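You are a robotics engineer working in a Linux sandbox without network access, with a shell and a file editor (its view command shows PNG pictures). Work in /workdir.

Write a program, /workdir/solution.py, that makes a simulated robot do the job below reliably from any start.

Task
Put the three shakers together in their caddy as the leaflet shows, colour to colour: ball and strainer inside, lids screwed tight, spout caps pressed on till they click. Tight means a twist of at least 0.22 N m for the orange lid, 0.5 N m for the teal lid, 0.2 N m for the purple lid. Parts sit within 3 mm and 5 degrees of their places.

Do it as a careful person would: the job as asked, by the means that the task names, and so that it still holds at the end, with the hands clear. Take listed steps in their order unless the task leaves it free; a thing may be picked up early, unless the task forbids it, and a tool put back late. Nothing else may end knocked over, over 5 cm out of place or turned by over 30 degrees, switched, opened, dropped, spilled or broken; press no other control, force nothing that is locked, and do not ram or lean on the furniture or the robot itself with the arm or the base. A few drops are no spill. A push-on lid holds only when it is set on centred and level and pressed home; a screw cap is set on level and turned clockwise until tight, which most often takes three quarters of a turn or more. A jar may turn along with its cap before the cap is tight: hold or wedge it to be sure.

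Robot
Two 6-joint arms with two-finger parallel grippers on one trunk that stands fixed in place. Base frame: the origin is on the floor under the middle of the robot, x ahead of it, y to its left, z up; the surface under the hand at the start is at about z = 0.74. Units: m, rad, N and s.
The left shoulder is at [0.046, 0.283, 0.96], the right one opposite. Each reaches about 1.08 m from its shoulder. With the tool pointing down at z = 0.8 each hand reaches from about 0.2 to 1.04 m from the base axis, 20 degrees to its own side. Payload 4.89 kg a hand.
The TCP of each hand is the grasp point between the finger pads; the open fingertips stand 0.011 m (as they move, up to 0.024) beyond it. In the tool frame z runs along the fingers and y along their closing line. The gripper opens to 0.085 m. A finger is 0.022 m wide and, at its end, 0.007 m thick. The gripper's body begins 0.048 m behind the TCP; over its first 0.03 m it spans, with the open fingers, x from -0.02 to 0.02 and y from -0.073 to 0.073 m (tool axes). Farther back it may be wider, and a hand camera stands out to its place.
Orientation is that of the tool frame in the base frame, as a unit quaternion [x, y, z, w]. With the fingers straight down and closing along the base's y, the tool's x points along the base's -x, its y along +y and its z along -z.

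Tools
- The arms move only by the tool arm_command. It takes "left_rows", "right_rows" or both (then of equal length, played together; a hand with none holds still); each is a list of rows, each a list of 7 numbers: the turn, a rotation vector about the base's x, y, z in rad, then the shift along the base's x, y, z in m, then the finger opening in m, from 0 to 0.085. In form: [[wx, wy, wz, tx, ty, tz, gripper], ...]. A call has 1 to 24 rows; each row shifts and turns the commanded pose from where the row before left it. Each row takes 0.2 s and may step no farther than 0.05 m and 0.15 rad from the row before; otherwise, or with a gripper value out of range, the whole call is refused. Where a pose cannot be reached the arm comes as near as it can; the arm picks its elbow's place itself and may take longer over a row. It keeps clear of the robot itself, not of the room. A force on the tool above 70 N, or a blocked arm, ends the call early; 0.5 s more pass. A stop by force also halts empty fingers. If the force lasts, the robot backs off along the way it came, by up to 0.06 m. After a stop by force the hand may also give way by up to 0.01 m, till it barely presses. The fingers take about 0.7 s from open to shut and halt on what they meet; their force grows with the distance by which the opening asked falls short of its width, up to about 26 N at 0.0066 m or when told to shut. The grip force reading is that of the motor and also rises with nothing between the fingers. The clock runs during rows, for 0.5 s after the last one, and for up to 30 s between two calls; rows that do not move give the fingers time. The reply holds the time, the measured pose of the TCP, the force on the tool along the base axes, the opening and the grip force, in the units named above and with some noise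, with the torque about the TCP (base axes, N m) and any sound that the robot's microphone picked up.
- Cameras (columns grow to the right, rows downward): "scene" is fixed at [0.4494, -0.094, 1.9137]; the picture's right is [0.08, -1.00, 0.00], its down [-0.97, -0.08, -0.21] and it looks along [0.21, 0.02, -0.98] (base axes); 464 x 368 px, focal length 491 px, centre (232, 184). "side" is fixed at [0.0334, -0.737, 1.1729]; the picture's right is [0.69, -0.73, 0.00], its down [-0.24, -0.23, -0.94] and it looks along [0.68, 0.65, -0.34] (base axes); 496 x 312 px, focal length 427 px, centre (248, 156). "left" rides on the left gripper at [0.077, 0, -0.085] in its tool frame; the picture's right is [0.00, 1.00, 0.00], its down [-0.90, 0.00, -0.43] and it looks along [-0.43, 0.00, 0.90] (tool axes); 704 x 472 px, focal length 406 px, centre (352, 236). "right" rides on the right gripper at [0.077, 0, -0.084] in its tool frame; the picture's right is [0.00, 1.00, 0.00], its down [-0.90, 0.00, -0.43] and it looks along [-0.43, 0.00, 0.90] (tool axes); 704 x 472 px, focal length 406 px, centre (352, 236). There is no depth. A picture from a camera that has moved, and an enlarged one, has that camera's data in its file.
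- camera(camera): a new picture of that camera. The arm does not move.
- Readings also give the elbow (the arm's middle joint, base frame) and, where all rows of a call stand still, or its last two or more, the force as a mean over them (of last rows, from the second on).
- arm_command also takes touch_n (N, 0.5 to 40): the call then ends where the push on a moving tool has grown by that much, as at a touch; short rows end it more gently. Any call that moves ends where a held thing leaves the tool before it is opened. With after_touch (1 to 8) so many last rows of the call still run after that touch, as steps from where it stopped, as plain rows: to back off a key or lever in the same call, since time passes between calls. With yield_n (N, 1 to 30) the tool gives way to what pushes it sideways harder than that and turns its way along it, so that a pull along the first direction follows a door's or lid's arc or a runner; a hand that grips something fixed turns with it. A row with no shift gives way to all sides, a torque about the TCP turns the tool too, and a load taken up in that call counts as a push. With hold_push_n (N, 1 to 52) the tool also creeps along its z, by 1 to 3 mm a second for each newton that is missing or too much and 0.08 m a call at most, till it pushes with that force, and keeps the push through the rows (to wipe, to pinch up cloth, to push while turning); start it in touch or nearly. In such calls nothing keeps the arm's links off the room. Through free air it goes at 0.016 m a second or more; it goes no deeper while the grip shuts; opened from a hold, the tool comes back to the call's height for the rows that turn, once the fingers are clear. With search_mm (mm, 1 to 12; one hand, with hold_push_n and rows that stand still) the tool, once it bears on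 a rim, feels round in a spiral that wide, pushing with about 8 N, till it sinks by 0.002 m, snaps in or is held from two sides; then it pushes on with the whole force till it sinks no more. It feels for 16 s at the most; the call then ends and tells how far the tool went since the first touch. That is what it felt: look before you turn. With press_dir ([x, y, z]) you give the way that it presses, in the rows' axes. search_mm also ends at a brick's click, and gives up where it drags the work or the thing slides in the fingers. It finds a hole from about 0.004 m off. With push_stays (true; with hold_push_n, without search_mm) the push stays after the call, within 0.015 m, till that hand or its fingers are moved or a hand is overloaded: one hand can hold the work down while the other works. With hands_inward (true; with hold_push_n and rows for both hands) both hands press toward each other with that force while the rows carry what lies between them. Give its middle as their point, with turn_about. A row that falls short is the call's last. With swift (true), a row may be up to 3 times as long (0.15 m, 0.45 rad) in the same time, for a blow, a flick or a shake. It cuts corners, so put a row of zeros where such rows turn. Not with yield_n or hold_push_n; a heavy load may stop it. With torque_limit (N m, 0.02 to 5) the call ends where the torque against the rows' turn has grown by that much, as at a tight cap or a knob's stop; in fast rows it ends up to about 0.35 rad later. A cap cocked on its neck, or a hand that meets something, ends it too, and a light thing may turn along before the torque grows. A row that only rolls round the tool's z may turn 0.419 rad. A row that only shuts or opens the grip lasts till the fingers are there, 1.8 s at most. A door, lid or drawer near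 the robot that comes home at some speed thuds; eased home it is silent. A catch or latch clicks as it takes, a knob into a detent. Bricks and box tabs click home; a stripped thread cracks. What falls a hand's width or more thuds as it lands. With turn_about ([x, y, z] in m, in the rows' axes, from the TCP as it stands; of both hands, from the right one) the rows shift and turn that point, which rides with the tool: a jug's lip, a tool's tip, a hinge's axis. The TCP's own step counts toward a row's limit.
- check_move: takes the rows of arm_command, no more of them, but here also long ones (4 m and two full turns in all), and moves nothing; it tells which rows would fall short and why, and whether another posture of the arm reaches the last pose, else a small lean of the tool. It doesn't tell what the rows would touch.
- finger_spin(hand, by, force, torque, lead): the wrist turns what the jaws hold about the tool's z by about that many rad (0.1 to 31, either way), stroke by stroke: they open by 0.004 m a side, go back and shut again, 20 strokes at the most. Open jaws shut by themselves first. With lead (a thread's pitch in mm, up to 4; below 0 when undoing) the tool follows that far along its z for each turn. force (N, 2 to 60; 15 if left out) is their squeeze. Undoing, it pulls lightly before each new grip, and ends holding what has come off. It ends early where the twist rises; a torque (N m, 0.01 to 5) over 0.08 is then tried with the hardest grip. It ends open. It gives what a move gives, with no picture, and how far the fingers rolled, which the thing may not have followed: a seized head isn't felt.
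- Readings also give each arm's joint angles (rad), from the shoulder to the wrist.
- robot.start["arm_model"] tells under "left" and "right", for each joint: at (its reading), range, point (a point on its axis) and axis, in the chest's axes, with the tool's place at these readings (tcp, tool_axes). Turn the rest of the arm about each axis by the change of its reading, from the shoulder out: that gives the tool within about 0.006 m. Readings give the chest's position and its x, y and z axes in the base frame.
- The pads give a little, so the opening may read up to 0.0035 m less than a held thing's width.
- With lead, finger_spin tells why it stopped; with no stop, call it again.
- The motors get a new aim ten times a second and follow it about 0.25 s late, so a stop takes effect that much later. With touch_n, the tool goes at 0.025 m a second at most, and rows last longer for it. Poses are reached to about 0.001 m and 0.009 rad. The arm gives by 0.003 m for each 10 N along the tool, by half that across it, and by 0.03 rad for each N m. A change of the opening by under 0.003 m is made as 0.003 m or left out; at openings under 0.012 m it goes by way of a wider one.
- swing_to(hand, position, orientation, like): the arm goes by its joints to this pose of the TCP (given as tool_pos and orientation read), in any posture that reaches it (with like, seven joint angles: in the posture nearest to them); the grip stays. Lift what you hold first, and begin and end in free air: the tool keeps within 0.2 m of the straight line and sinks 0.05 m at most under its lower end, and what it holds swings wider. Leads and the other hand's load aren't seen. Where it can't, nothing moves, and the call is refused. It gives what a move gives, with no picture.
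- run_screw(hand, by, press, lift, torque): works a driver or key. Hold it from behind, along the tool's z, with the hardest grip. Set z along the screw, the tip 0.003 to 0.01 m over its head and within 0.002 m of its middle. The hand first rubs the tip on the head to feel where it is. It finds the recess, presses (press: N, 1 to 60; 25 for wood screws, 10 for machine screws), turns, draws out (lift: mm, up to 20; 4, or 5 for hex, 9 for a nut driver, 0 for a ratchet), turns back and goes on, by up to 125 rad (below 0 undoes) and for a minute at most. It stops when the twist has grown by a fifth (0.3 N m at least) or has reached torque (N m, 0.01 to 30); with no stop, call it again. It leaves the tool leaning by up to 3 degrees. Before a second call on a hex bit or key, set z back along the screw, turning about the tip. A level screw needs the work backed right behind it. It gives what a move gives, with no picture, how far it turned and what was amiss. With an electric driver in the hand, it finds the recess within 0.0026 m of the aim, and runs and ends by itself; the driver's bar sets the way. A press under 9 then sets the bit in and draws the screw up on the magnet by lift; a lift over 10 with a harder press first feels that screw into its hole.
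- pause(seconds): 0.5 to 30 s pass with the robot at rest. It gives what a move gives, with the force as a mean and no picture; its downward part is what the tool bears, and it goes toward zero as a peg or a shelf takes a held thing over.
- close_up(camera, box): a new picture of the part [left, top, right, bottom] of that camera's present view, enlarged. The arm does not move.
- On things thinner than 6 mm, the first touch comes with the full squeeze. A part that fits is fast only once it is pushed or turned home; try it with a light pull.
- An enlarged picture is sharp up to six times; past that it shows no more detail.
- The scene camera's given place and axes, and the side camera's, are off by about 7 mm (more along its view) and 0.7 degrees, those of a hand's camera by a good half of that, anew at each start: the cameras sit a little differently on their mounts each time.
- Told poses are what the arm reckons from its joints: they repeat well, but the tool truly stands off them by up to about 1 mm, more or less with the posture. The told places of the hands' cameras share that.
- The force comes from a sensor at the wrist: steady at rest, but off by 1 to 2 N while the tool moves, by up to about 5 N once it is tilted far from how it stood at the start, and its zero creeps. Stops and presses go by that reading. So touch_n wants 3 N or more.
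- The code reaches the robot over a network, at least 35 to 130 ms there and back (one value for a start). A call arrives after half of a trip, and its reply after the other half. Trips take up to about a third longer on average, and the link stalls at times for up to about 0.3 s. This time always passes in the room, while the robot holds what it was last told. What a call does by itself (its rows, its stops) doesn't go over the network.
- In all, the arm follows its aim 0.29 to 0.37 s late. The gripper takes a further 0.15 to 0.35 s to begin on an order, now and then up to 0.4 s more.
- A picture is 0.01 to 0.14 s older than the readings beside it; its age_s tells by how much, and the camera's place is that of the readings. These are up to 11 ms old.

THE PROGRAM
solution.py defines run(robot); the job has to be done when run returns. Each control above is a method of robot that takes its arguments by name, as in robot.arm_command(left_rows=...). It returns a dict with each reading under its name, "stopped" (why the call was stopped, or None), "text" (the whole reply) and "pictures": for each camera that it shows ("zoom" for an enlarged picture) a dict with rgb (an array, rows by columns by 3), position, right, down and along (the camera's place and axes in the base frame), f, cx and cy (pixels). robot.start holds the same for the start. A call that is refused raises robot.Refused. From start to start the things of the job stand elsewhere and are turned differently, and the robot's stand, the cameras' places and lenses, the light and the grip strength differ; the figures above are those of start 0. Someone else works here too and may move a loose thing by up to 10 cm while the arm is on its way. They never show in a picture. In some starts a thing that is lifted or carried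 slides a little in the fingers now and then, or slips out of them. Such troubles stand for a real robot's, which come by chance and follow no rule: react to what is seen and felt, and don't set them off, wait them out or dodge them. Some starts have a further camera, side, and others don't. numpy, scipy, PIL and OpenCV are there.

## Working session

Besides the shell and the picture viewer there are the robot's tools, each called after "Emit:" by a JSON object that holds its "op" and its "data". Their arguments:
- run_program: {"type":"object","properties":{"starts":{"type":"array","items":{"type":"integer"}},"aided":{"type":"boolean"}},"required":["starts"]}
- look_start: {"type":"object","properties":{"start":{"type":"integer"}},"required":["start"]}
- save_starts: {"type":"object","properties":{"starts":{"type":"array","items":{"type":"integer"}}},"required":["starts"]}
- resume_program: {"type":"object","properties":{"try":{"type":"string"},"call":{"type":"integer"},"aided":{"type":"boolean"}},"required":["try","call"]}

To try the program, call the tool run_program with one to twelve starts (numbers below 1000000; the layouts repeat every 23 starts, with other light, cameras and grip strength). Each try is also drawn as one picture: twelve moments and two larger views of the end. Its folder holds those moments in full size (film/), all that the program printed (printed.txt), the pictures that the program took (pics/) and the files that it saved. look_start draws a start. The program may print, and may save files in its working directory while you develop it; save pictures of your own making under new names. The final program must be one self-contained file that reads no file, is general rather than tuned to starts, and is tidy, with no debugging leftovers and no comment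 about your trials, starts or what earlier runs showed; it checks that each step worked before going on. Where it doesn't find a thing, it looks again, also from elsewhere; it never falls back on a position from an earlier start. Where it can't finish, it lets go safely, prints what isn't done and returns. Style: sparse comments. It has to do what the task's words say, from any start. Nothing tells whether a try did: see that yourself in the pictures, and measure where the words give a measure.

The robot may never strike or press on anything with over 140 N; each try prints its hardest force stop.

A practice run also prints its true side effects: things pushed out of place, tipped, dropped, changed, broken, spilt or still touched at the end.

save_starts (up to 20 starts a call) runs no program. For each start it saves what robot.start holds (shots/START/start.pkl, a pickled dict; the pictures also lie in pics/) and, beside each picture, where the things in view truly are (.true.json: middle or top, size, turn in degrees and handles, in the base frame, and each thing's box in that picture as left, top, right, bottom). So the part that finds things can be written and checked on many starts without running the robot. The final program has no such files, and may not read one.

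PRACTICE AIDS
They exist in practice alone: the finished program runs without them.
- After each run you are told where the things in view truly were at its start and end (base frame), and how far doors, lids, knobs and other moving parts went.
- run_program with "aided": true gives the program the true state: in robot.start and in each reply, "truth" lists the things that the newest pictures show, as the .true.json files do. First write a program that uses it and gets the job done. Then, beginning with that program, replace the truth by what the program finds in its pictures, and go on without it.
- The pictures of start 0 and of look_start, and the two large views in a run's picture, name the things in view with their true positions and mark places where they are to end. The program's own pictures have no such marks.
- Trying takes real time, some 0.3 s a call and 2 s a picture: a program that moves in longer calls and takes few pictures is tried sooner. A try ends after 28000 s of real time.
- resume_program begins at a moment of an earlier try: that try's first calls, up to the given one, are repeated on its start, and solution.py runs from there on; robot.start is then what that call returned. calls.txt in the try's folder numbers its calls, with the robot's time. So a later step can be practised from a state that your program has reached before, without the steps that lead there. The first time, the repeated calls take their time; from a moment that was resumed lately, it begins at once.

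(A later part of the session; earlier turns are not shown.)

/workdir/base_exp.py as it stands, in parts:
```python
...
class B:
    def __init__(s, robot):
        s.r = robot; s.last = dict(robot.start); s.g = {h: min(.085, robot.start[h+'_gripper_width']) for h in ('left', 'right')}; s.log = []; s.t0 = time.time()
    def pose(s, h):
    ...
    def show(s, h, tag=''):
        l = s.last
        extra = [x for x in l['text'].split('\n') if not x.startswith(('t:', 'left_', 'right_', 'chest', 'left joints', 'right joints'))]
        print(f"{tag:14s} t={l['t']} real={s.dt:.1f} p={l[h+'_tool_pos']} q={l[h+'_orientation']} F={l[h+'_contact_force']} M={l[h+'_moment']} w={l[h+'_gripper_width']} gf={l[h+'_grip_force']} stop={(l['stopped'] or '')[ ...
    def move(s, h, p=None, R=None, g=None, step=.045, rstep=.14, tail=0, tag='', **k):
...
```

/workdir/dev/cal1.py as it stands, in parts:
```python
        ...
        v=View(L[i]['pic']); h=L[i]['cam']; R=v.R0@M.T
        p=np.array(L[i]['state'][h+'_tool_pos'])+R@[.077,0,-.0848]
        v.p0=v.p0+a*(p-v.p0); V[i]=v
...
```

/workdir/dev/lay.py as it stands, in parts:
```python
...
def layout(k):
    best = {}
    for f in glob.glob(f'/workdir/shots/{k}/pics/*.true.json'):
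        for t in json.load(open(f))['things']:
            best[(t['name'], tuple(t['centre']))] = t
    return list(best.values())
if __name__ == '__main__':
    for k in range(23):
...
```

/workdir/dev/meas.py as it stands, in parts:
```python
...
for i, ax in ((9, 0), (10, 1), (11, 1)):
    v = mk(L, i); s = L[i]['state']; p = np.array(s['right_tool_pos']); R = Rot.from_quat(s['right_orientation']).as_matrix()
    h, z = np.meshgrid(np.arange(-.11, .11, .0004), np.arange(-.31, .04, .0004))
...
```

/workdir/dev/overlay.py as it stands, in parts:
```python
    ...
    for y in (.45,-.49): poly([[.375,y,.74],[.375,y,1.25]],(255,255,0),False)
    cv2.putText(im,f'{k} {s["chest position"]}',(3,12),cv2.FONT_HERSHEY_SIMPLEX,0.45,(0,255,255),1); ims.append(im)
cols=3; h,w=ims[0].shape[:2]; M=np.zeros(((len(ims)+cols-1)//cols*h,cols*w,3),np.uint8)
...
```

```bash
mkdir -p /workdir/src && cd /workdir/src && cat > a_geometry.py <<'E'
"""Puts three shakers together in their caddy, seeing with the two hand cameras."""
import itertools

import cv2
import numpy as np
from scipy import ndimage
from scipy.optimize import least_squares
from scipy.spatial.distance import cdist
from scipy.spatial.transform import Rotation, Slerp

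AHEAD, LEFT, UP = np.eye(3)
TABLE, MAT = 0.74, 0.748
OPEN = 0.085


class Trouble(Exception):
    """A step did not go as planned."""


# ---------------------------------------------------------------- geometry

def norm(v):
    return np.linalg.norm(v, axis=-1)


def unit(v):
    return v / np.maximum(norm(v), 1e-12)[..., None]


def dot(a, b):
    return (a * b).sum(-1)


def angle(a, b):
    return np.arccos(np.clip(dot(unit(a), unit(b)), -1, 1))


def turn(w):
    w = np.asarray(w, float)
    return Rotation.from_rotvec(w.reshape(-1, 3)).as_matrix().reshape(w.shape + (3,))


def pose(R=np.eye(3), p=np.zeros(3)):
    T = np.zeros(np.broadcast_shapes(np.shape(R)[:-2], np.shape(p)[:-1]) + (4, 4))
    T[..., :3, :3], T[..., :3, 3], T[..., 3, 3] = R, p, 1
    return T


def shifted(T, d):
    return pose(T[..., :3, :3], T[..., :3, 3] + d)


def spun(T, by):
    """T turned about its own z."""
    return T @ pose(turn(np.multiply.outer(by, UP)))


def mapped(T, points):
    return points @ np.swapaxes(T[..., :3, :3], -1, -2) + T[..., None, :3, 3]


def frame(p, axis):
    """The pose at p whose z is the axis, by the shortest turn from upright."""
    side = np.cross(UP, axis)
    return pose(turn((unit(side) if norm(side) > 1e-9 else AHEAD) * angle(UP, axis)), p)


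def steps(path):
    """Rotation vectors and shifts from each pose to the next."""
    R = path[1:, :3, :3] @ np.swapaxes(path[:-1, :3, :3], 1, 2)
    return Rotation.from_matrix(R).as_rotvec(), np.diff(path[:, :3, 3], axis=0)


def resampled(path, marks, at):
    R = Slerp(marks, Rotation.from_matrix(path[:, :3, :3]))(at).as_matrix()
    return pose(R, np.column_stack([np.interp(at, marks, x) for x in path[:, :3, 3].T]))


def line(a, b, count):
    return resampled(np.array([a, b]), [0, 1], np.linspace(0, 1, count + 1))


def pointing(heading, lean):
    """Tool axes: fingers leaning from straight down toward the heading, the camera behind them."""
    return turn(np.multiply.outer(heading, UP)) @ turn(np.multiply.outer(lean, -LEFT)) @ np.diag([-1., 1, -1])


def box(centre, half, R=np.eye(3)):
    return pose(R, centre), half, 0.


class Room:
    """Boxes and cylinders (pose, half sizes, corner radius) and balls, for asking distances."""

    def __init__(self, grounds, solids, balls):
        poses, half, corner = (np.array(x) for x in zip(*grounds, *solids))
        inverse = np.linalg.inv(poses)
        self.axes = inverse[:, :3, :3].transpose(2, 1, 0).reshape(3, -1).astype(np.float32)
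        self.origins = inverse[:, :3, 3].T.astype(np.float32)
        self.core = (half - np.outer(corner, [1, 1, 0])).T.astype(np.float32)
        self.corner, self.grounds, self.balls = corner.astype(np.float32), len(grounds), balls

    def clearance(self, centres, radii):
        """For each set of balls its least gap. Gaps to the ground count fourfold, as fingers work near it."""
        points = centres.reshape(-1, 3).astype(np.float32)
        x, y, z = np.moveaxis(abs((points @ self.axes).reshape(len(points), 3, -1) + self.origins) - self.core, 1, 0)
        side = np.hypot(x.clip(0), y.clip(0)) + np.minimum(np.maximum(x, y), 0) - self.corner
        gaps = np.hypot(side.clip(0), z.clip(0)) + np.minimum(np.maximum(side, z), 0)
        gaps = gaps.reshape(len(centres), len(radii), -1) - radii[:, None].astype(np.float32)
        gaps[..., :self.grounds] *= 4
        others = (cdist(points, self.balls[0]) - self.balls[1]).min(1).reshape(len(centres), -1) - radii
        return np.minimum(gaps.min((1, 2)), others.min(1))


# ---------------------------------------------------------------- the arms

def fingertip(opening):
    """How far the fingertips stand beyond the TCP."""
    return np.sqrt(0.0572 ** 2 - (opening / 2 - 0.0046) ** 2) - 0.0325


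def hand_balls(opening):
    """The hand as rows of x, y, z, radius in the tool frame."""
    y, z = opening / 2, fingertip(opening)
    finger = [(0.0075, y + 0.0035, z - 0.0035, 0.0035), (0.005, y + 0.007, z - 0.013, 0.007),
              (0.005, y + 0.007, z - 0.024, 0.007), (0.004, y + 0.012, z - 0.036, 0.012),
              (0.005, y + 0.021, z - 0.048, 0.015), (0.007, y / 2 + 0.037, z / 2 - 0.063, 0.017),
              (0.006, 0.054, -0.078, 0.02), (0.003, 0.018, -0.069, 0.023)]
    body = [(0, 0, z, 0.046) for z in (-0.11, -0.15, -0.19)] + [(0, 0, z, 0.055) for z in (-0.23, -0.265)]
    camera = [(0.08, 0, -0.098, 0.028), (0.05, 0, -0.11, 0.022), (-0.04, 0, -0.088, 0.026), (-0.04, 0, -0.112, 0.026)]
    return np.vstack([np.multiply(finger, (a, b, 1, 1)) for a in (1, -1) for b in (1, -1)] + [body, camera])


class Arm:
    """One arm in its elbow-up posture: its state, kinematics and body."""
    UPPER, FORE, ASIDE, ALONG, TOOL = 0.425, 0.392, 0.127, 0.1, 0.242

    def __init__(self, name, start):
        self.name, self.side = name, 1 if name == 'left' else -1
        model = start['arm_model'][name]
        self.base = np.add(start['chest position'], model['point'][0])
        self.limits = np.delete(model['range'], 2, axis=0) + [0.06, -0.06]
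        self.limits[2, 0], self.limits[4] = 0.3, (0.4, np.pi - 0.4)
        self.read(start)
        self.aim, self.opening = self.at, OPEN
        self.held, self.mount = None, np.zeros(6)

    def read(self, reply):
        self.at = pose(Rotation.from_quat(reply[self.name + '_orientation']).as_matrix(), reply[self.name + '_tool_pos'])
        self.width = reply[self.name + '_gripper_width']
        self.force, self.moment = (np.array(reply[self.name + key]) for key in ('_contact_force', '_moment'))

    def forward(self, q):
        heading, lift, bend, pitch, swing, roll = q.T[:, :, None]
        out = np.cos(heading) * AHEAD - self.side * np.sin(heading) * LEFT
        across = self.side * np.cross(UP, out)

        def ray(a):
            return np.sin(a) * out + np.cos(a) * UP
        link, under = ray(lift + bend - pitch + np.pi / 2), ray(lift + bend - pitch + np.pi)
        z = np.sin(swing) * under - np.cos(swing) * across
        x = self.side * np.sin(roll) * np.cross(z, link) - np.cos(roll) * link
        p = self.UPPER * ray(lift) + self.FORE * ray(lift + bend) - self.ASIDE * across + self.ALONG * link + self.TOOL * z
        return pose(np.stack([x, np.cross(z, x), z], -1), self.base + p)

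    def inverse(self, T):
        """Joint angles, how far they are inside their limits, and balls along the links."""
        x, z = T[:, :3, 0], T[:, :3, 2]
        centre = T[:, :3, 3] - self.TOOL * z - self.base
        radius = norm(centre[:, :2])
        heading = -self.side * np.arctan2(centre[:, 1], centre[:, 0]) - np.arcsin(np.minimum(self.ASIDE / radius, 1))
        out = np.outer(np.cos(heading), AHEAD) - self.side * np.outer(np.sin(heading), LEFT)
        across = self.side * np.cross(UP, out)
        tip = np.arctan2(-dot(z, out), -z[:, 2])
        link = np.cos(tip)[:, None] * out - np.outer(np.sin(tip), UP)
        wrist = centre - self.ALONG * link + self.ASIDE * across
        bend = np.arccos(np.clip((dot(wrist, wrist) - self.UPPER ** 2 - self.FORE ** 2) / (2 * self.UPPER * self.FORE), -1, 1))
        lift = np.arctan2(dot(wrist, out), wrist[:, 2]) - np.arctan2(self.FORE * np.sin(bend), self.UPPER + self.FORE * np.cos(bend))
        roll = np.arctan2(self.side * dot(x, np.cross(z, link)), -dot(x, link))
        q = np.column_stack([heading, lift, bend, lift + bend - tip, angle(z, -across), roll])
        slack = np.minimum(np.minimum(q - self.limits[:, 0], self.limits[:, 1] - q).min(1), 5 * (radius - 0.2))
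        elbow = self.UPPER * (np.sin(lift)[:, None] * out + np.outer(np.cos(lift), UP))
        balls = ([elbow * k - 0.138 * across for k in (0, 0.25, 0.5, 0.75, 1)] + [elbow + (wrist - elbow) * k for k in np.linspace(0, 1, 7)]
                 + [wrist + 0.025 * across, wrist - 0.06 * across, centre - 0.125 * link, centre - 0.06 * link])
        return q, slack, self.base + np.stack(balls, 1)

    def body(self, T, opening, load=None):
        """Ball centres for each pose, their radii, and the gap to the arm's own links (below 0 out of reach)."""
        _, slack, links = self.inverse(T)
        hand = hand_balls(opening) if load is None else np.vstack([hand_balls(opening), load])
        centres = mapped(T, hand[:, :3])
        girth = np.r_[[0.075] * 6, [0.055] * 10]
        wide = (hand[:, 2] > -0.13) & (hand[:, 3] > 0.015) | (hand[:, 2] > 0.03)
        own = (norm(centres[:, wide, None] - links[:, None, :11]) - girth[:11] - hand[wide, 3, None]).min((1, 2))
        return np.concatenate([centres, links], 1), np.r_[hand[:, 3], girth], np.where(slack > 0, own, -1)
E
cat > ../dev/t_kin.py <<'E'
exec(open('/workdir/src/a_geometry.py').read())
import pickle
np.set_printoptions(precision=4,suppress=True,linewidth=200)
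S=[pickle.load(open(f'/workdir/shots/{k}/start.pkl','rb')) for k in range(0,23,4)]
st=S+[l['state'] for r in ('004','008','009') for l in pickle.load(open(f'/workdir/runs/{r}_start2/log.pkl','rb'))]
for h in ('left','right'):
    a=Arm(h,S[0]); e=[]
    for s in st:
        a.read(s); q=np.delete(s[h+'_joint angles'],2)[None]
        T=a.forward(q); w,d=steps(np.array([T[0],a.at])); qi,sl,_=a.inverse(a.at[None])
        e.append([norm(w)[0],norm(d)[0],abs(qi-q).max(),sl[0],a.body(a.at[None],.085)[2][0]])
    print(h,np.max(e,0),np.min(e,0))
E
python ../dev/t_kin.py
```

```text
left [0.0035 0.0079 0.0255 1.1708 0.1889] [ 0.0002  0.0061  0.0085 -0.2482 -1.    ]
right [0.0032 0.0079 0.0256 1.1708 0.1745] [0.0003 0.0063 0.0091 0.1394 0.1111]
```

```bash
cd /workdir/src && sed -i 's/0.425, 0.392, 0.127, 0.1, 0.242/0.425, 0.392, 0.134, 0.1, 0.242/' a_geometry.py && python ../dev/t_kin.py
```

```text
left [0.0035 0.0014 0.0346 1.1708 0.1938] [ 0.0002  0.0001  0.0003 -0.1934 -1.    ]
right [0.0032 0.0012 0.0027 1.1708 0.1787] [0.0003 0.0002 0.0007 0.1515 0.1142]
```

```bash
cd /workdir/src && python - <<'E'
s=open('a_geometry.py').read()
s=s.replace("""        self.aim, self.opening = self.at, OPEN
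        self.held, self.mount = None, np.zeros(6)
""","""        self.rest = pose(pointing(0., 0.), self.base + [0.3, self.side * 0.12, 0.12])
        self.opening, self.load, self.mount = OPEN, None, np.zeros(6)
""")
open('a_geometry.py','w').write(s)
E
cat > c_motion.py <<'E'


# ---------------------------------------------------------------- moving

def furniture(station):
    """Grounds and solids of the work station, which is laid out round the given point."""
    grounds = [box([0, 0, TABLE - 0.1], (3, 3, 0.1))]
    if station is None:
        return grounds, []
    at = np.r_[station, 0]
    grounds += [box(at + [0.005, 0, TABLE], (0.131, 0.441, 0.008)), box(at + [-0.015, -0.294, MAT], (0.022, 0.092, 0.008))]
    solids = [box(at + [0.258, -0.005, 0.87], (0.008, 0.213, 0.155), turn(0.51 * LEFT)),
              box(at + [0.36, -0.005, 0.8], (0.07, 0.213, 0.17)),
              box(at + [0.43, -0.025, 1.74], (0.25, 0.5, 0.5))]
    return grounds, solids + [box(at + [0.385, y, 1], (0.035, 0.03, 0.3)) for y in (0.45, -0.48)]


class Mover:
    """Moves the arms on paths that keep clear of everything known."""

    def __init__(self, robot):
        self.robot = robot
        self.left, self.right = self.arms = [Arm(name, robot.start) for name in ('left', 'right')]
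        self.station, self.things = None, []

    def other(self, arm):
        return self.left if arm is self.right else self.right

    def room(self, arm, without=(), alone=False):
        grounds, solids = furniture(self.station)
        solids += [solid for thing in self.things if thing not in without for solid in thing.solids()]
        other = self.other(arm)
        centres, radii, _ = other.body((other.rest if alone else other.at)[None], other.width)
        return Room(grounds, solids, (centres[0], radii))

    def gaps(self, arm, path, room, opening, load=None):
        centres, radii, own = arm.body(path, opening, load)
        return np.minimum(room.clearance(centres, radii), own), (centres[..., 2] - radii).min(1)

    def call(self, control, **arguments):
        reply = getattr(self.robot, control)(**arguments)
        for arm in self.arms:
            arm.read(reply)
        return reply

    def follow(self, arm, path, speed=0.24, rate=0.72, **options):
        path = np.concatenate([arm.at[None], np.reshape(path, (-1, 4, 4))])
        turns, shifts = steps(path)
        times = np.r_[0, np.cumsum(np.maximum(norm(shifts) / speed, norm(turns) / rate) + 1e-6)]
        count = int(np.ceil(times[-1] / 0.2))
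        rows = np.column_stack([*steps(resampled(path, times, np.linspace(0, times[-1], count + 1))), np.full(count, arm.opening)])
        for part in np.array_split(rows, -(-count // 24)):
            reply = self.call('arm_command', **{arm.name + '_rows': part.tolist()}, **options)
            if reply['stopped']:
                break
        return reply

    def move(self, arm, path, speed=0.15):
        reply = self.follow(arm, path, speed)
        if reply['stopped']:
            raise Trouble(f'the {arm.name} arm was stopped: {reply["stopped"]}')

    def grip(self, arm, opening):
        arm.opening = float(np.clip(opening, 0, OPEN))
        self.call('arm_command', **{arm.name + '_rows': [[0.] * 6 + [arm.opening]]})

    def route(self, arm, goal):
        """The cheapest path that rises or draws back, crosses over, and comes in again; with its gaps."""
        room, opening = self.room(arm), max(arm.opening, arm.width)
        ends = np.array([arm.at, goal])
        least = min(0.005, self.gaps(arm, ends, room, opening, arm.load)[0].min() - 0.002)

        def rate(path):
            gap, low = self.gaps(arm, path, room, opening, arm.load)
            turns, shifts = steps(path)
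            weight = 1 + 2 * (low < 0.885) + 30 * np.clip(1 - gap / 0.04, 0, None) ** 2
            cost = (norm(shifts) + 0.2 * norm(turns)) @ (weight[1:] + weight[:-1]) / 2
            return (cost if gap.min() > least else np.inf), path, gap

        offsets = [np.array([-back, 0, up]) for back in (0, 0.07, 0.15, 0.26) for up in (0, 0.04, 0.1, 0.17)]
        outs, ins = ([rate(line(T, shifted(T, d), 1 + int(norm(d) / 0.015))) for d in offsets] for T in ends)
        pairs = [(a[0] + b[0] + norm(a[1][-1, :3, 3] - b[1][-1, :3, 3]), a, b) for a in outs for b in ins]
        best, found = np.inf, None
        for bound, a, b in sorted(pairs, key=lambda pair: pair[0]):
            if bound >= best:
                break
            q = arm.inverse(np.array([a[1][-1], b[1][-1]]))[0]
            count = 3 + int(abs(q[1] - q[0]) @ [30, 25, 20, 10, 10, 5])
            cost, path, gap = rate(arm.forward(np.linspace(*q, count)))
            if a[0] + cost + b[0] < best:
                best = a[0] + cost + b[0]
                found = np.concatenate([a[1][1:], path[1:-1], b[1][::-1]]), np.r_[a[2][1:], gap[1:-1], b[2][::-1]]
        if found is None:
            raise Trouble(f'no free path for the {arm.name} arm')
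        return found

    def travel(self, arm, goal):
        path, gap = self.route(arm, goal)
        self.move(arm, path, np.clip(0.05 + 5 * gap, 0.06, 0.24))

    def park(self, arm):
        if norm(arm.at[:3, 3] - arm.rest[:3, 3]) > 0.02:
            self.travel(arm, arm.rest)

    def viewpoints(self, arm, target, distance, heading, pitch):
        """Free hand poses that aim the camera at the target, nearest to the wished direction first, with their costs."""
        swings, dips = (x.ravel() for x in np.meshgrid(np.radians([0, 20, -20, 45, -45, 75, -75]), np.radians([0, 12, -12, 24])))
        R = pointing(heading + swings, pitch + dips - CAMERA_TILT)
        along = R @ [-np.sin(CAMERA_TILT), 0, np.cos(CAMERA_TILT)]
        T = pose(R, target - distance * along - R @ CAMERA_PLACE)
        gap, _ = self.gaps(arm, T, self.room(arm, alone=True), OPEN)
        cost = abs(swings) + 2 * abs(dips) + 20 * np.clip(0.04 - gap, 0, None)
        return [(cost[i], T[i]) for i in np.argsort(cost) if gap[i] > 0.012]
E
sed -i 's/^OPEN = 0.085/OPEN = 0.085\nCAMERA_PLACE, CAMERA_TILT = np.array([0.077, 0, -0.085]), 0.4435/' a_geometry.py
cat > ../dev/collect_tail.py <<'E'


import pickle, time
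class Lump:
    def __init__(s, t): s.t = t
    def solids(s):
        c, (a, b, h) = s.t['centre'], s.t['size']
        if 'caddy' in s.t['name']: return [box(c, (.042, .14, .018))]
        lo, hi = s.t['foot_top_z']
        r = .062 if 'cup' in s.t['name'] and s.t['tilt'] > 45 else a / 2 + .003
        return [(pose(p=[c[0], c[1], (lo + hi) / 2]), (r, r, (hi - lo) / 2), r)]

def run(robot):
    m = Mover(robot); log = []; t0 = time.time()
    truth = {(t['name'], tuple(t['centre'])): t for t in robot.start['truth']}
    m.things = [Lump(t) for t in truth.values()]
    caddy = [t for t in truth.values() if 'caddy' in t['name']][0]; c = np.array(caddy['centre'])
    def shot(arm, tag):
        r = robot.camera(camera=arm.name); p = dict(r['pictures'][arm.name]); p['rgb'] = cv2.imencode('.png', p['rgb'])[1]
        log.append(dict(tag=tag, cam=arm.name, pic=p, truth=r.get('truth'), at=arm.at, width=arm.width))
    def view(arm, target, distance, heading, pitch, tag):
        v = m.viewpoints(arm, np.array(target), distance, np.radians(heading), np.radians(pitch))
        if not v: print('no view', tag); return
        if v[0][0] > .3: print('  compromise', tag, round(v[0][0], 2))
        try: m.travel(arm, v[0][1])
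        except Trouble as e: print(tag, e); return
        shot(arm, tag)
    m.station = c[:2]
    m.park(m.left)
    view(m.right, [.62, -.07, MAT], .45, 0, 36, 'first')
    for arm in (m.right, m.left):
        s = arm.side; m.park(m.other(arm))
        for dx in (.2, 0, -.2): view(arm, [c[0] + dx, c[1] + s * .3, MAT], .43, 0, 36, f'survey {dx}')
        for heading, pitch, d in ((0, 45, .27), (-80, 25, .26), (0, 10, .24), (80, 25, .26)):
            view(arm, [c[0], c[1], .784], d, heading, pitch, 'cal')
        mine = [t for t in truth.values() if 'caddy' not in t['name'] and (('cup' in t['name'] or 'strainer' in t['name']) == (s > 0))]
        for t in sorted(mine, key=lambda t: s * t['centre'][1]):
            p = np.array(t['centre']); top = t['foot_top_z'][1]
            if t['tilt'] > 5 and 'ball' not in t['name']: view(arm, p, .2, 50 * s, 45, 'side ' + t['name'])
            R = pointing(np.radians([0, 0, 40, -40, 0, 80, -80]), np.radians([0, 15, 15, 15, 30, 0, 0]))
            T = pose(R, np.r_[p[:2], top - .008] - .075 * R[:, :, 2])
            g = m.gaps(arm, T, m.room(arm), OPEN)[0]
            k = np.argmax(np.minimum(g, .02))
            if g[k] < .008: print('no hover', t['name'], g.round(3)); continue
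            try: m.travel(arm, T[k]); shot(arm, 'hover ' + t['name'])
            except Trouble as e: print(t['name'], e)
    pickle.dump(log, open('log.pkl', 'wb')); print('real', round(time.time() - t0), len(log))
E
cd .. && cat src/a_geometry.py src/c_motion.py dev/collect_tail.py > solution.py
cat > dev/mock.py <<'E'
import pickle, sys, numpy as np
sys.path.insert(0,'/workdir/dev'); from lay import layout
from scipy.spatial.transform import Rotation as Rot
class Mock:
    class Refused(Exception): pass
    def __init__(s,k):
        s.start=pickle.load(open(f'/workdir/shots/{k}/start.pkl','rb')); s.start['truth']=layout(k); s.st={k:v for k,v in s.start.items() if k not in('pictures',)}; s.t=0; s.calls=0
    def arm_command(s,left_rows=None,right_rows=None,**k):
        for h,rows in (('left',left_rows),('right',right_rows)):
            if not rows: continue
            assert len(rows)<=24
            p=np.array(s.st[h+'_tool_pos']); R=Rot.from_quat(s.st[h+'_orientation'])
            for r in rows:
                assert np.linalg.norm(r[3:6])<=.05 and np.linalg.norm(r[:3])<=.419,r
                p=p+r[3:6]; R=Rot.from_rotvec(r[:3])*R
            s.st[h+'_tool_pos']=list(p); s.st[h+'_orientation']=list(R.as_quat()); s.st[h+'_gripper_width']=rows[-1][6]; s.t+=.2*len(rows)+.6
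        s.calls+=1; return dict(s.st,stopped=None)
    def camera(s,camera): return dict(pictures={camera:dict(rgb=np.zeros((4,4,3),np.uint8))})
E
cd tmp && python - <<'E'
import sys,time; sys.path[:0]=['/workdir','/workdir/dev']
import solution, mock
for k in range(23):
    r=mock.Mock(k); print('start',k); solution.run(r); print('   sim',round(r.t),r.calls)
E
```

```text
start 0
real 9 32
   sim 71 34
start 1
  compromise side white strainer 0.69
real 5 33
   sim 80 35
start 2
  compromise survey -0.2 0.42
real 3 30
   sim 64 32
start 3
  compromise survey -0.2 0.35
real 3 30
   sim 67 32
start 4
  compromise survey -0.2 0.42
real 4 32
   sim 73 34
start 5
real 6 34
   sim 83 36
start 6
  compromise survey -0.2 0.35
  compromise survey -0.2 0.35
real 8 35
   sim 76 37
start 7
  compromise survey -0.2 0.42
  compromise side white strainer 0.76
real 10 31
   sim 68 33
start 8
  compromise survey -0.2 0.42
real 6 32
   sim 76 34
start 9
  compromise survey -0.2 0.35
  compromise survey -0.2 0.35
  compromise side purple shaker cup 1.3
real 4 33
   sim 79 35
start 10
  compromise survey -0.2 0.42
real 5 36
   sim 89 38
start 11
real 7 33
   sim 70 35
start 12
  compromise survey -0.2 0.35
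real 4 32
   sim 75 34
start 13
  compromise survey -0.2 0.42
no hover teal lid [-0.025 -0.019  0.005 -0.029 -0.013 -0.025 -0.006]
real 4 30
   sim 70 32
start 14
  compromise survey -0.2 0.42
real 5 35
   sim 88 37
start 15
  compromise side white strainer 0.79
real 4 31
   sim 69 33
start 16
  compromise survey -0.2 0.35
real 4 33
   sim 80 35
start 17
  compromise survey -0.2 0.42
  compromise side orange shaker cup 0.9
real 5 32
   sim 79 34
start 18
  compromise side teal shaker cup 0.54
real 11 33
   sim 71 35
start 19
  compromise cal 0.35
real 4 33
   sim 79 35
start 20
  compromise survey -0.2 0.42
real 8 32
   sim 70 34
start 21
  compromise survey -0.2 0.35
  compromise side teal shaker cup 1.28
real 5 33
   sim 81 35
start 22
  compromise survey -0.2 0.42
real 4 32
   sim 74 34
```

Emit:
{"op": "run_program", "data": {"starts": [21,6], "aided": true}}

```text
start 21: the program ran to its end; ended at 93 s after 68 calls; force stops 0; side effects: none; picture: runs/012_start21/film.png
truly, at the start (base frame, m): shaker caddy middle [0.645, -0.12, 0.766], turned -90.0 degrees; orange shaker cup middle [0.561, -0.054, 0.803], turned -95.0 degrees; mixing ball middle [0.496, -0.162, 0.755], turned -147.0 degrees; white strainer middle [0.469, 0.004, 0.751], turned 38.0 degrees; teal shaker cup middle [0.887, 0.118, 0.765], turned 83.0 degrees; mixing ball middle [0.557, -0.185, 0.763], turned -178.0 degrees; white strainer middle [0.954, 0.255, 0.752], turned 180.0 degrees; purple shaker cup middle [0.537, 0.156, 0.803], turned -44.0 degrees; mixing ball middle [0.757, -0.602, 0.755], turned 107.0 degrees; white strainer middle [0.712, 0.252, 0.759], turned 26.0 degrees; orange lid middle [0.503, -0.416, 0.767], turned 35.0 degrees; orange spout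 cap middle [0.59, -0.582, 0.749], turned -82.0 degrees; teal lid middle [0.769, -0.523, 0.77], turned -57.0 degrees; teal spout cap middle [0.37, -0.511, 0.749], turned -79.0 degrees; purple lid middle [0.743, -0.366, 0.77], turned -134.0 degrees; purple spout cap middle [0.483, -0.223, 0.749], turned 46.0 degrees
truly, at the end (base frame, m): shaker caddy middle [0.645, -0.12, 0.766], turned -90.0 degrees; orange shaker cup middle [0.561, -0.054, 0.803], turned -95.0 degrees; mixing ball middle [0.496, -0.162, 0.755], turned -147.0 degrees; white strainer middle [0.469, 0.004, 0.751], turned 38.0 degrees; teal shaker cup middle [0.887, 0.118, 0.765], turned 83.0 degrees; mixing ball middle [0.557, -0.185, 0.763], turned -178.0 degrees; white strainer middle [0.954, 0.255, 0.752], turned 180.0 degrees; purple shaker cup middle [0.537, 0.156, 0.803], turned -44.0 degrees; mixing ball middle [0.757, -0.602, 0.755], turned 107.0 degrees; white strainer middle [0.712, 0.252, 0.759], turned 26.0 degrees; orange lid middle [0.503, -0.416, 0.767], turned 35.0 degrees; orange spout cap middle [0.59, -0.582, 0.749], turned -82.0 degrees; teal lid middle [0.769, -0.523, 0.77], turned -57.0 degrees; teal spout cap middle [0.37, -0.511, 0.749], turned -79.0 degrees; purple lid middle [0.743, -0.366, 0.77], turned -134.0 degrees; purple spout cap middle [0.483, -0.223, 0.749], turned 46.0 degrees
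  compromise survey -0.2 0.35
  compromise side teal shaker cup 1.28
real 96 33

start 6: the program ran to its end; ended at 94 s after 72 calls; force stops 0; side effects: none; picture: runs/012_start6/film.png
truly, at the start (base frame, m): shaker caddy middle [0.595, -0.02, 0.766], turned -90.0 degrees; orange shaker cup middle [0.771, 0.238, 0.799], turned 9.0 degrees; mixing ball middle [0.622, -0.205, 0.763], turned -173.0 degrees; white strainer middle [0.614, 0.415, 0.758], turned -55.0 degrees; teal shaker cup middle [0.841, 0.259, 0.795], turned -65.0 degrees; mixing ball middle [0.511, -0.163, 0.763], turned -62.0 degrees; white strainer middle [0.466, 0.224, 0.757], turned 90.0 degrees; purple shaker cup middle [0.693, 0.072, 0.803], turned 83.0 degrees; mixing ball middle [0.613, -0.468, 0.755], turned -66.0 degrees; white strainer middle [0.652, 0.234, 0.759], turned -96.0 degrees; orange lid middle [0.677, -0.339, 0.77], turned -141.0 degrees; orange spout cap middle [0.43, -0.198, 0.749], turned -142.0 degrees; teal lid middle [0.804, -0.48, 0.762], turned -65.0 degrees; teal spout cap middle [0.532, -0.468, 0.753], turned 174.0 degrees; purple lid middle [0.882, -0.359, 0.762], turned 84.0 degrees; purple spout cap middle [0.754, -0.301, 0.754], turned -97.0 degrees
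truly, at the end (base frame, m): shaker caddy middle [0.595, -0.02, 0.766], turned -90.0 degrees; orange shaker cup middle [0.771, 0.238, 0.799], turned 9.0 degrees; mixing ball middle [0.622, -0.205, 0.763], turned -173.0 degrees; white strainer middle [0.614, 0.415, 0.758], turned -55.0 degrees; teal shaker cup middle [0.841, 0.259, 0.795], turned -65.0 degrees; mixing ball middle [0.511, -0.163, 0.763], turned -62.0 degrees; white strainer middle [0.466, 0.224, 0.757], turned 90.0 degrees; purple shaker cup middle [0.693, 0.072, 0.803], turned 83.0 degrees; mixing ball middle [0.613, -0.468, 0.755], turned -66.0 degrees; white strainer middle [0.652, 0.234, 0.759], turned -96.0 degrees; orange lid middle [0.677, -0.339, 0.77], turned -141.0 degrees; orange spout cap middle [0.43, -0.198, 0.749], turned -142.0 degrees; teal lid middle [0.804, -0.48, 0.762], turned -65.0 degrees; teal spout cap middle [0.532, -0.468, 0.753], turned 174.0 degrees; purple lid middle [0.882, -0.359, 0.762], turned 84.0 degrees; purple spout cap middle [0.754, -0.301, 0.754], turned -97.0 degrees
  compromise survey -0.2 0.35
  compromise survey -0.2 0.35
real 103 35
```

```bash
cd /workdir && cat > dump.py <<'E'
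import sys, pickle, cv2, numpy as np
# usage: dump.py log.pkl out cols scale idx|tag...
def rgb(p):
    return p['rgb'] if p['rgb'].ndim == 3 else cv2.imdecode(p['rgb'], 1)
def sheet(ims, out, cols):
    h=max(i.shape[0] for i in ims); w=max(i.shape[1] for i in ims); rows=(len(ims)+cols-1)//cols
    M=np.zeros((rows*h,cols*w,3),np.uint8)
    for k,i in enumerate(ims): M[k//cols*h:k//cols*h+i.shape[0],k%cols*w:k%cols*w+i.shape[1]]=i
    cv2.imwrite(out,M[:,:,::-1])
if __name__ == '__main__':
    L=pickle.load(open(sys.argv[1],'rb')); out,cols,sc=sys.argv[2],int(sys.argv[3]),float(sys.argv[4])
    idx=[j for a in sys.argv[5:] for j in ([int(a)] if a.lstrip('-').isdigit() else [i for i,l in enumerate(L) if a in l['tag']])] or range(len(L))
    ims=[]
    for i in idx:
        im=cv2.resize(rgb(L[i]['pic']),None,fx=sc,fy=sc,interpolation=cv2.INTER_AREA if sc<1 else cv2.INTER_CUBIC)
        cv2.putText(im,f"{i} {L[i]['tag']}",(3,12),cv2.FONT_HERSHEY_SIMPLEX,0.45,(255,0,0),1); ims.append(im)
    sheet(ims,out,cols)
E
python dump.py runs/012_start21/log.pkl tmp/a.png 5 0.55; df -h . | tail -1; du -sh runs/012_start21
```

```text
/dev/vda        252G  1.8G   80G   3% /
33M	runs/012_start21
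```

View /workdir/tmp/a.png

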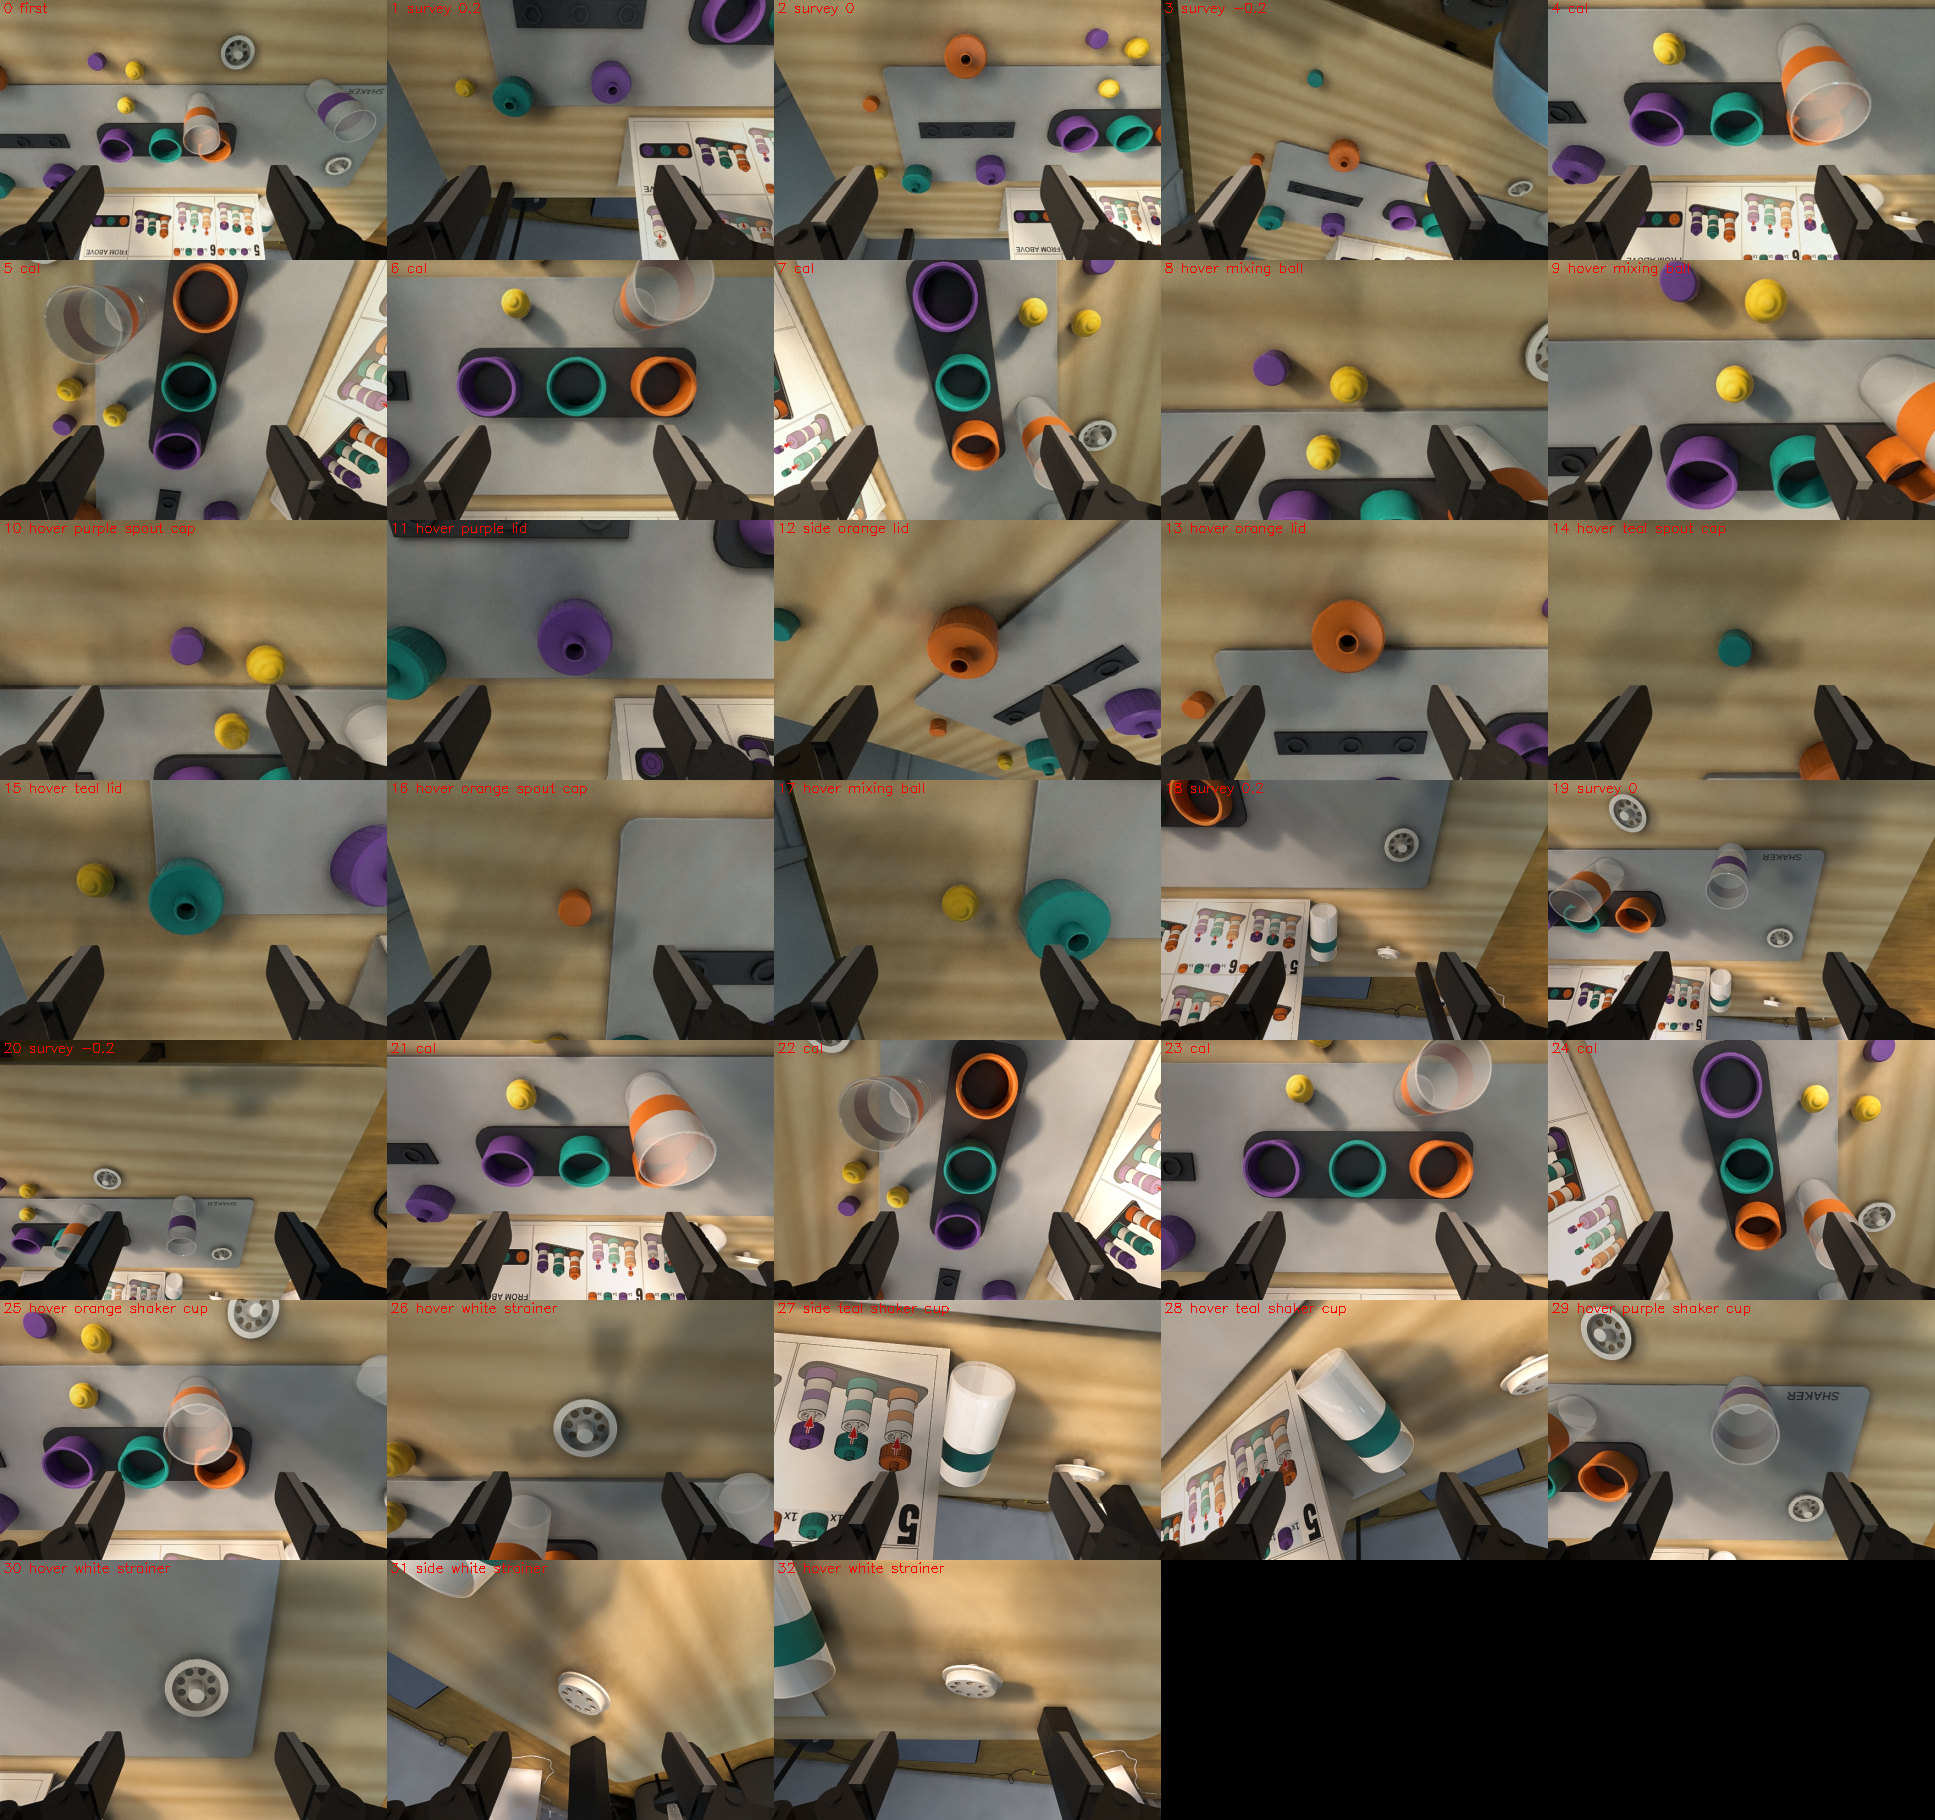

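```bash
cd /workdir && sed -i 's/for dx in (.2, 0, -.2)/for dx in (.2, -.09)/' dev/collect_tail.py && cat src/a_geometry.py src/c_motion.py dev/collect_tail.py > solution.py
```

```text
(no output)
```

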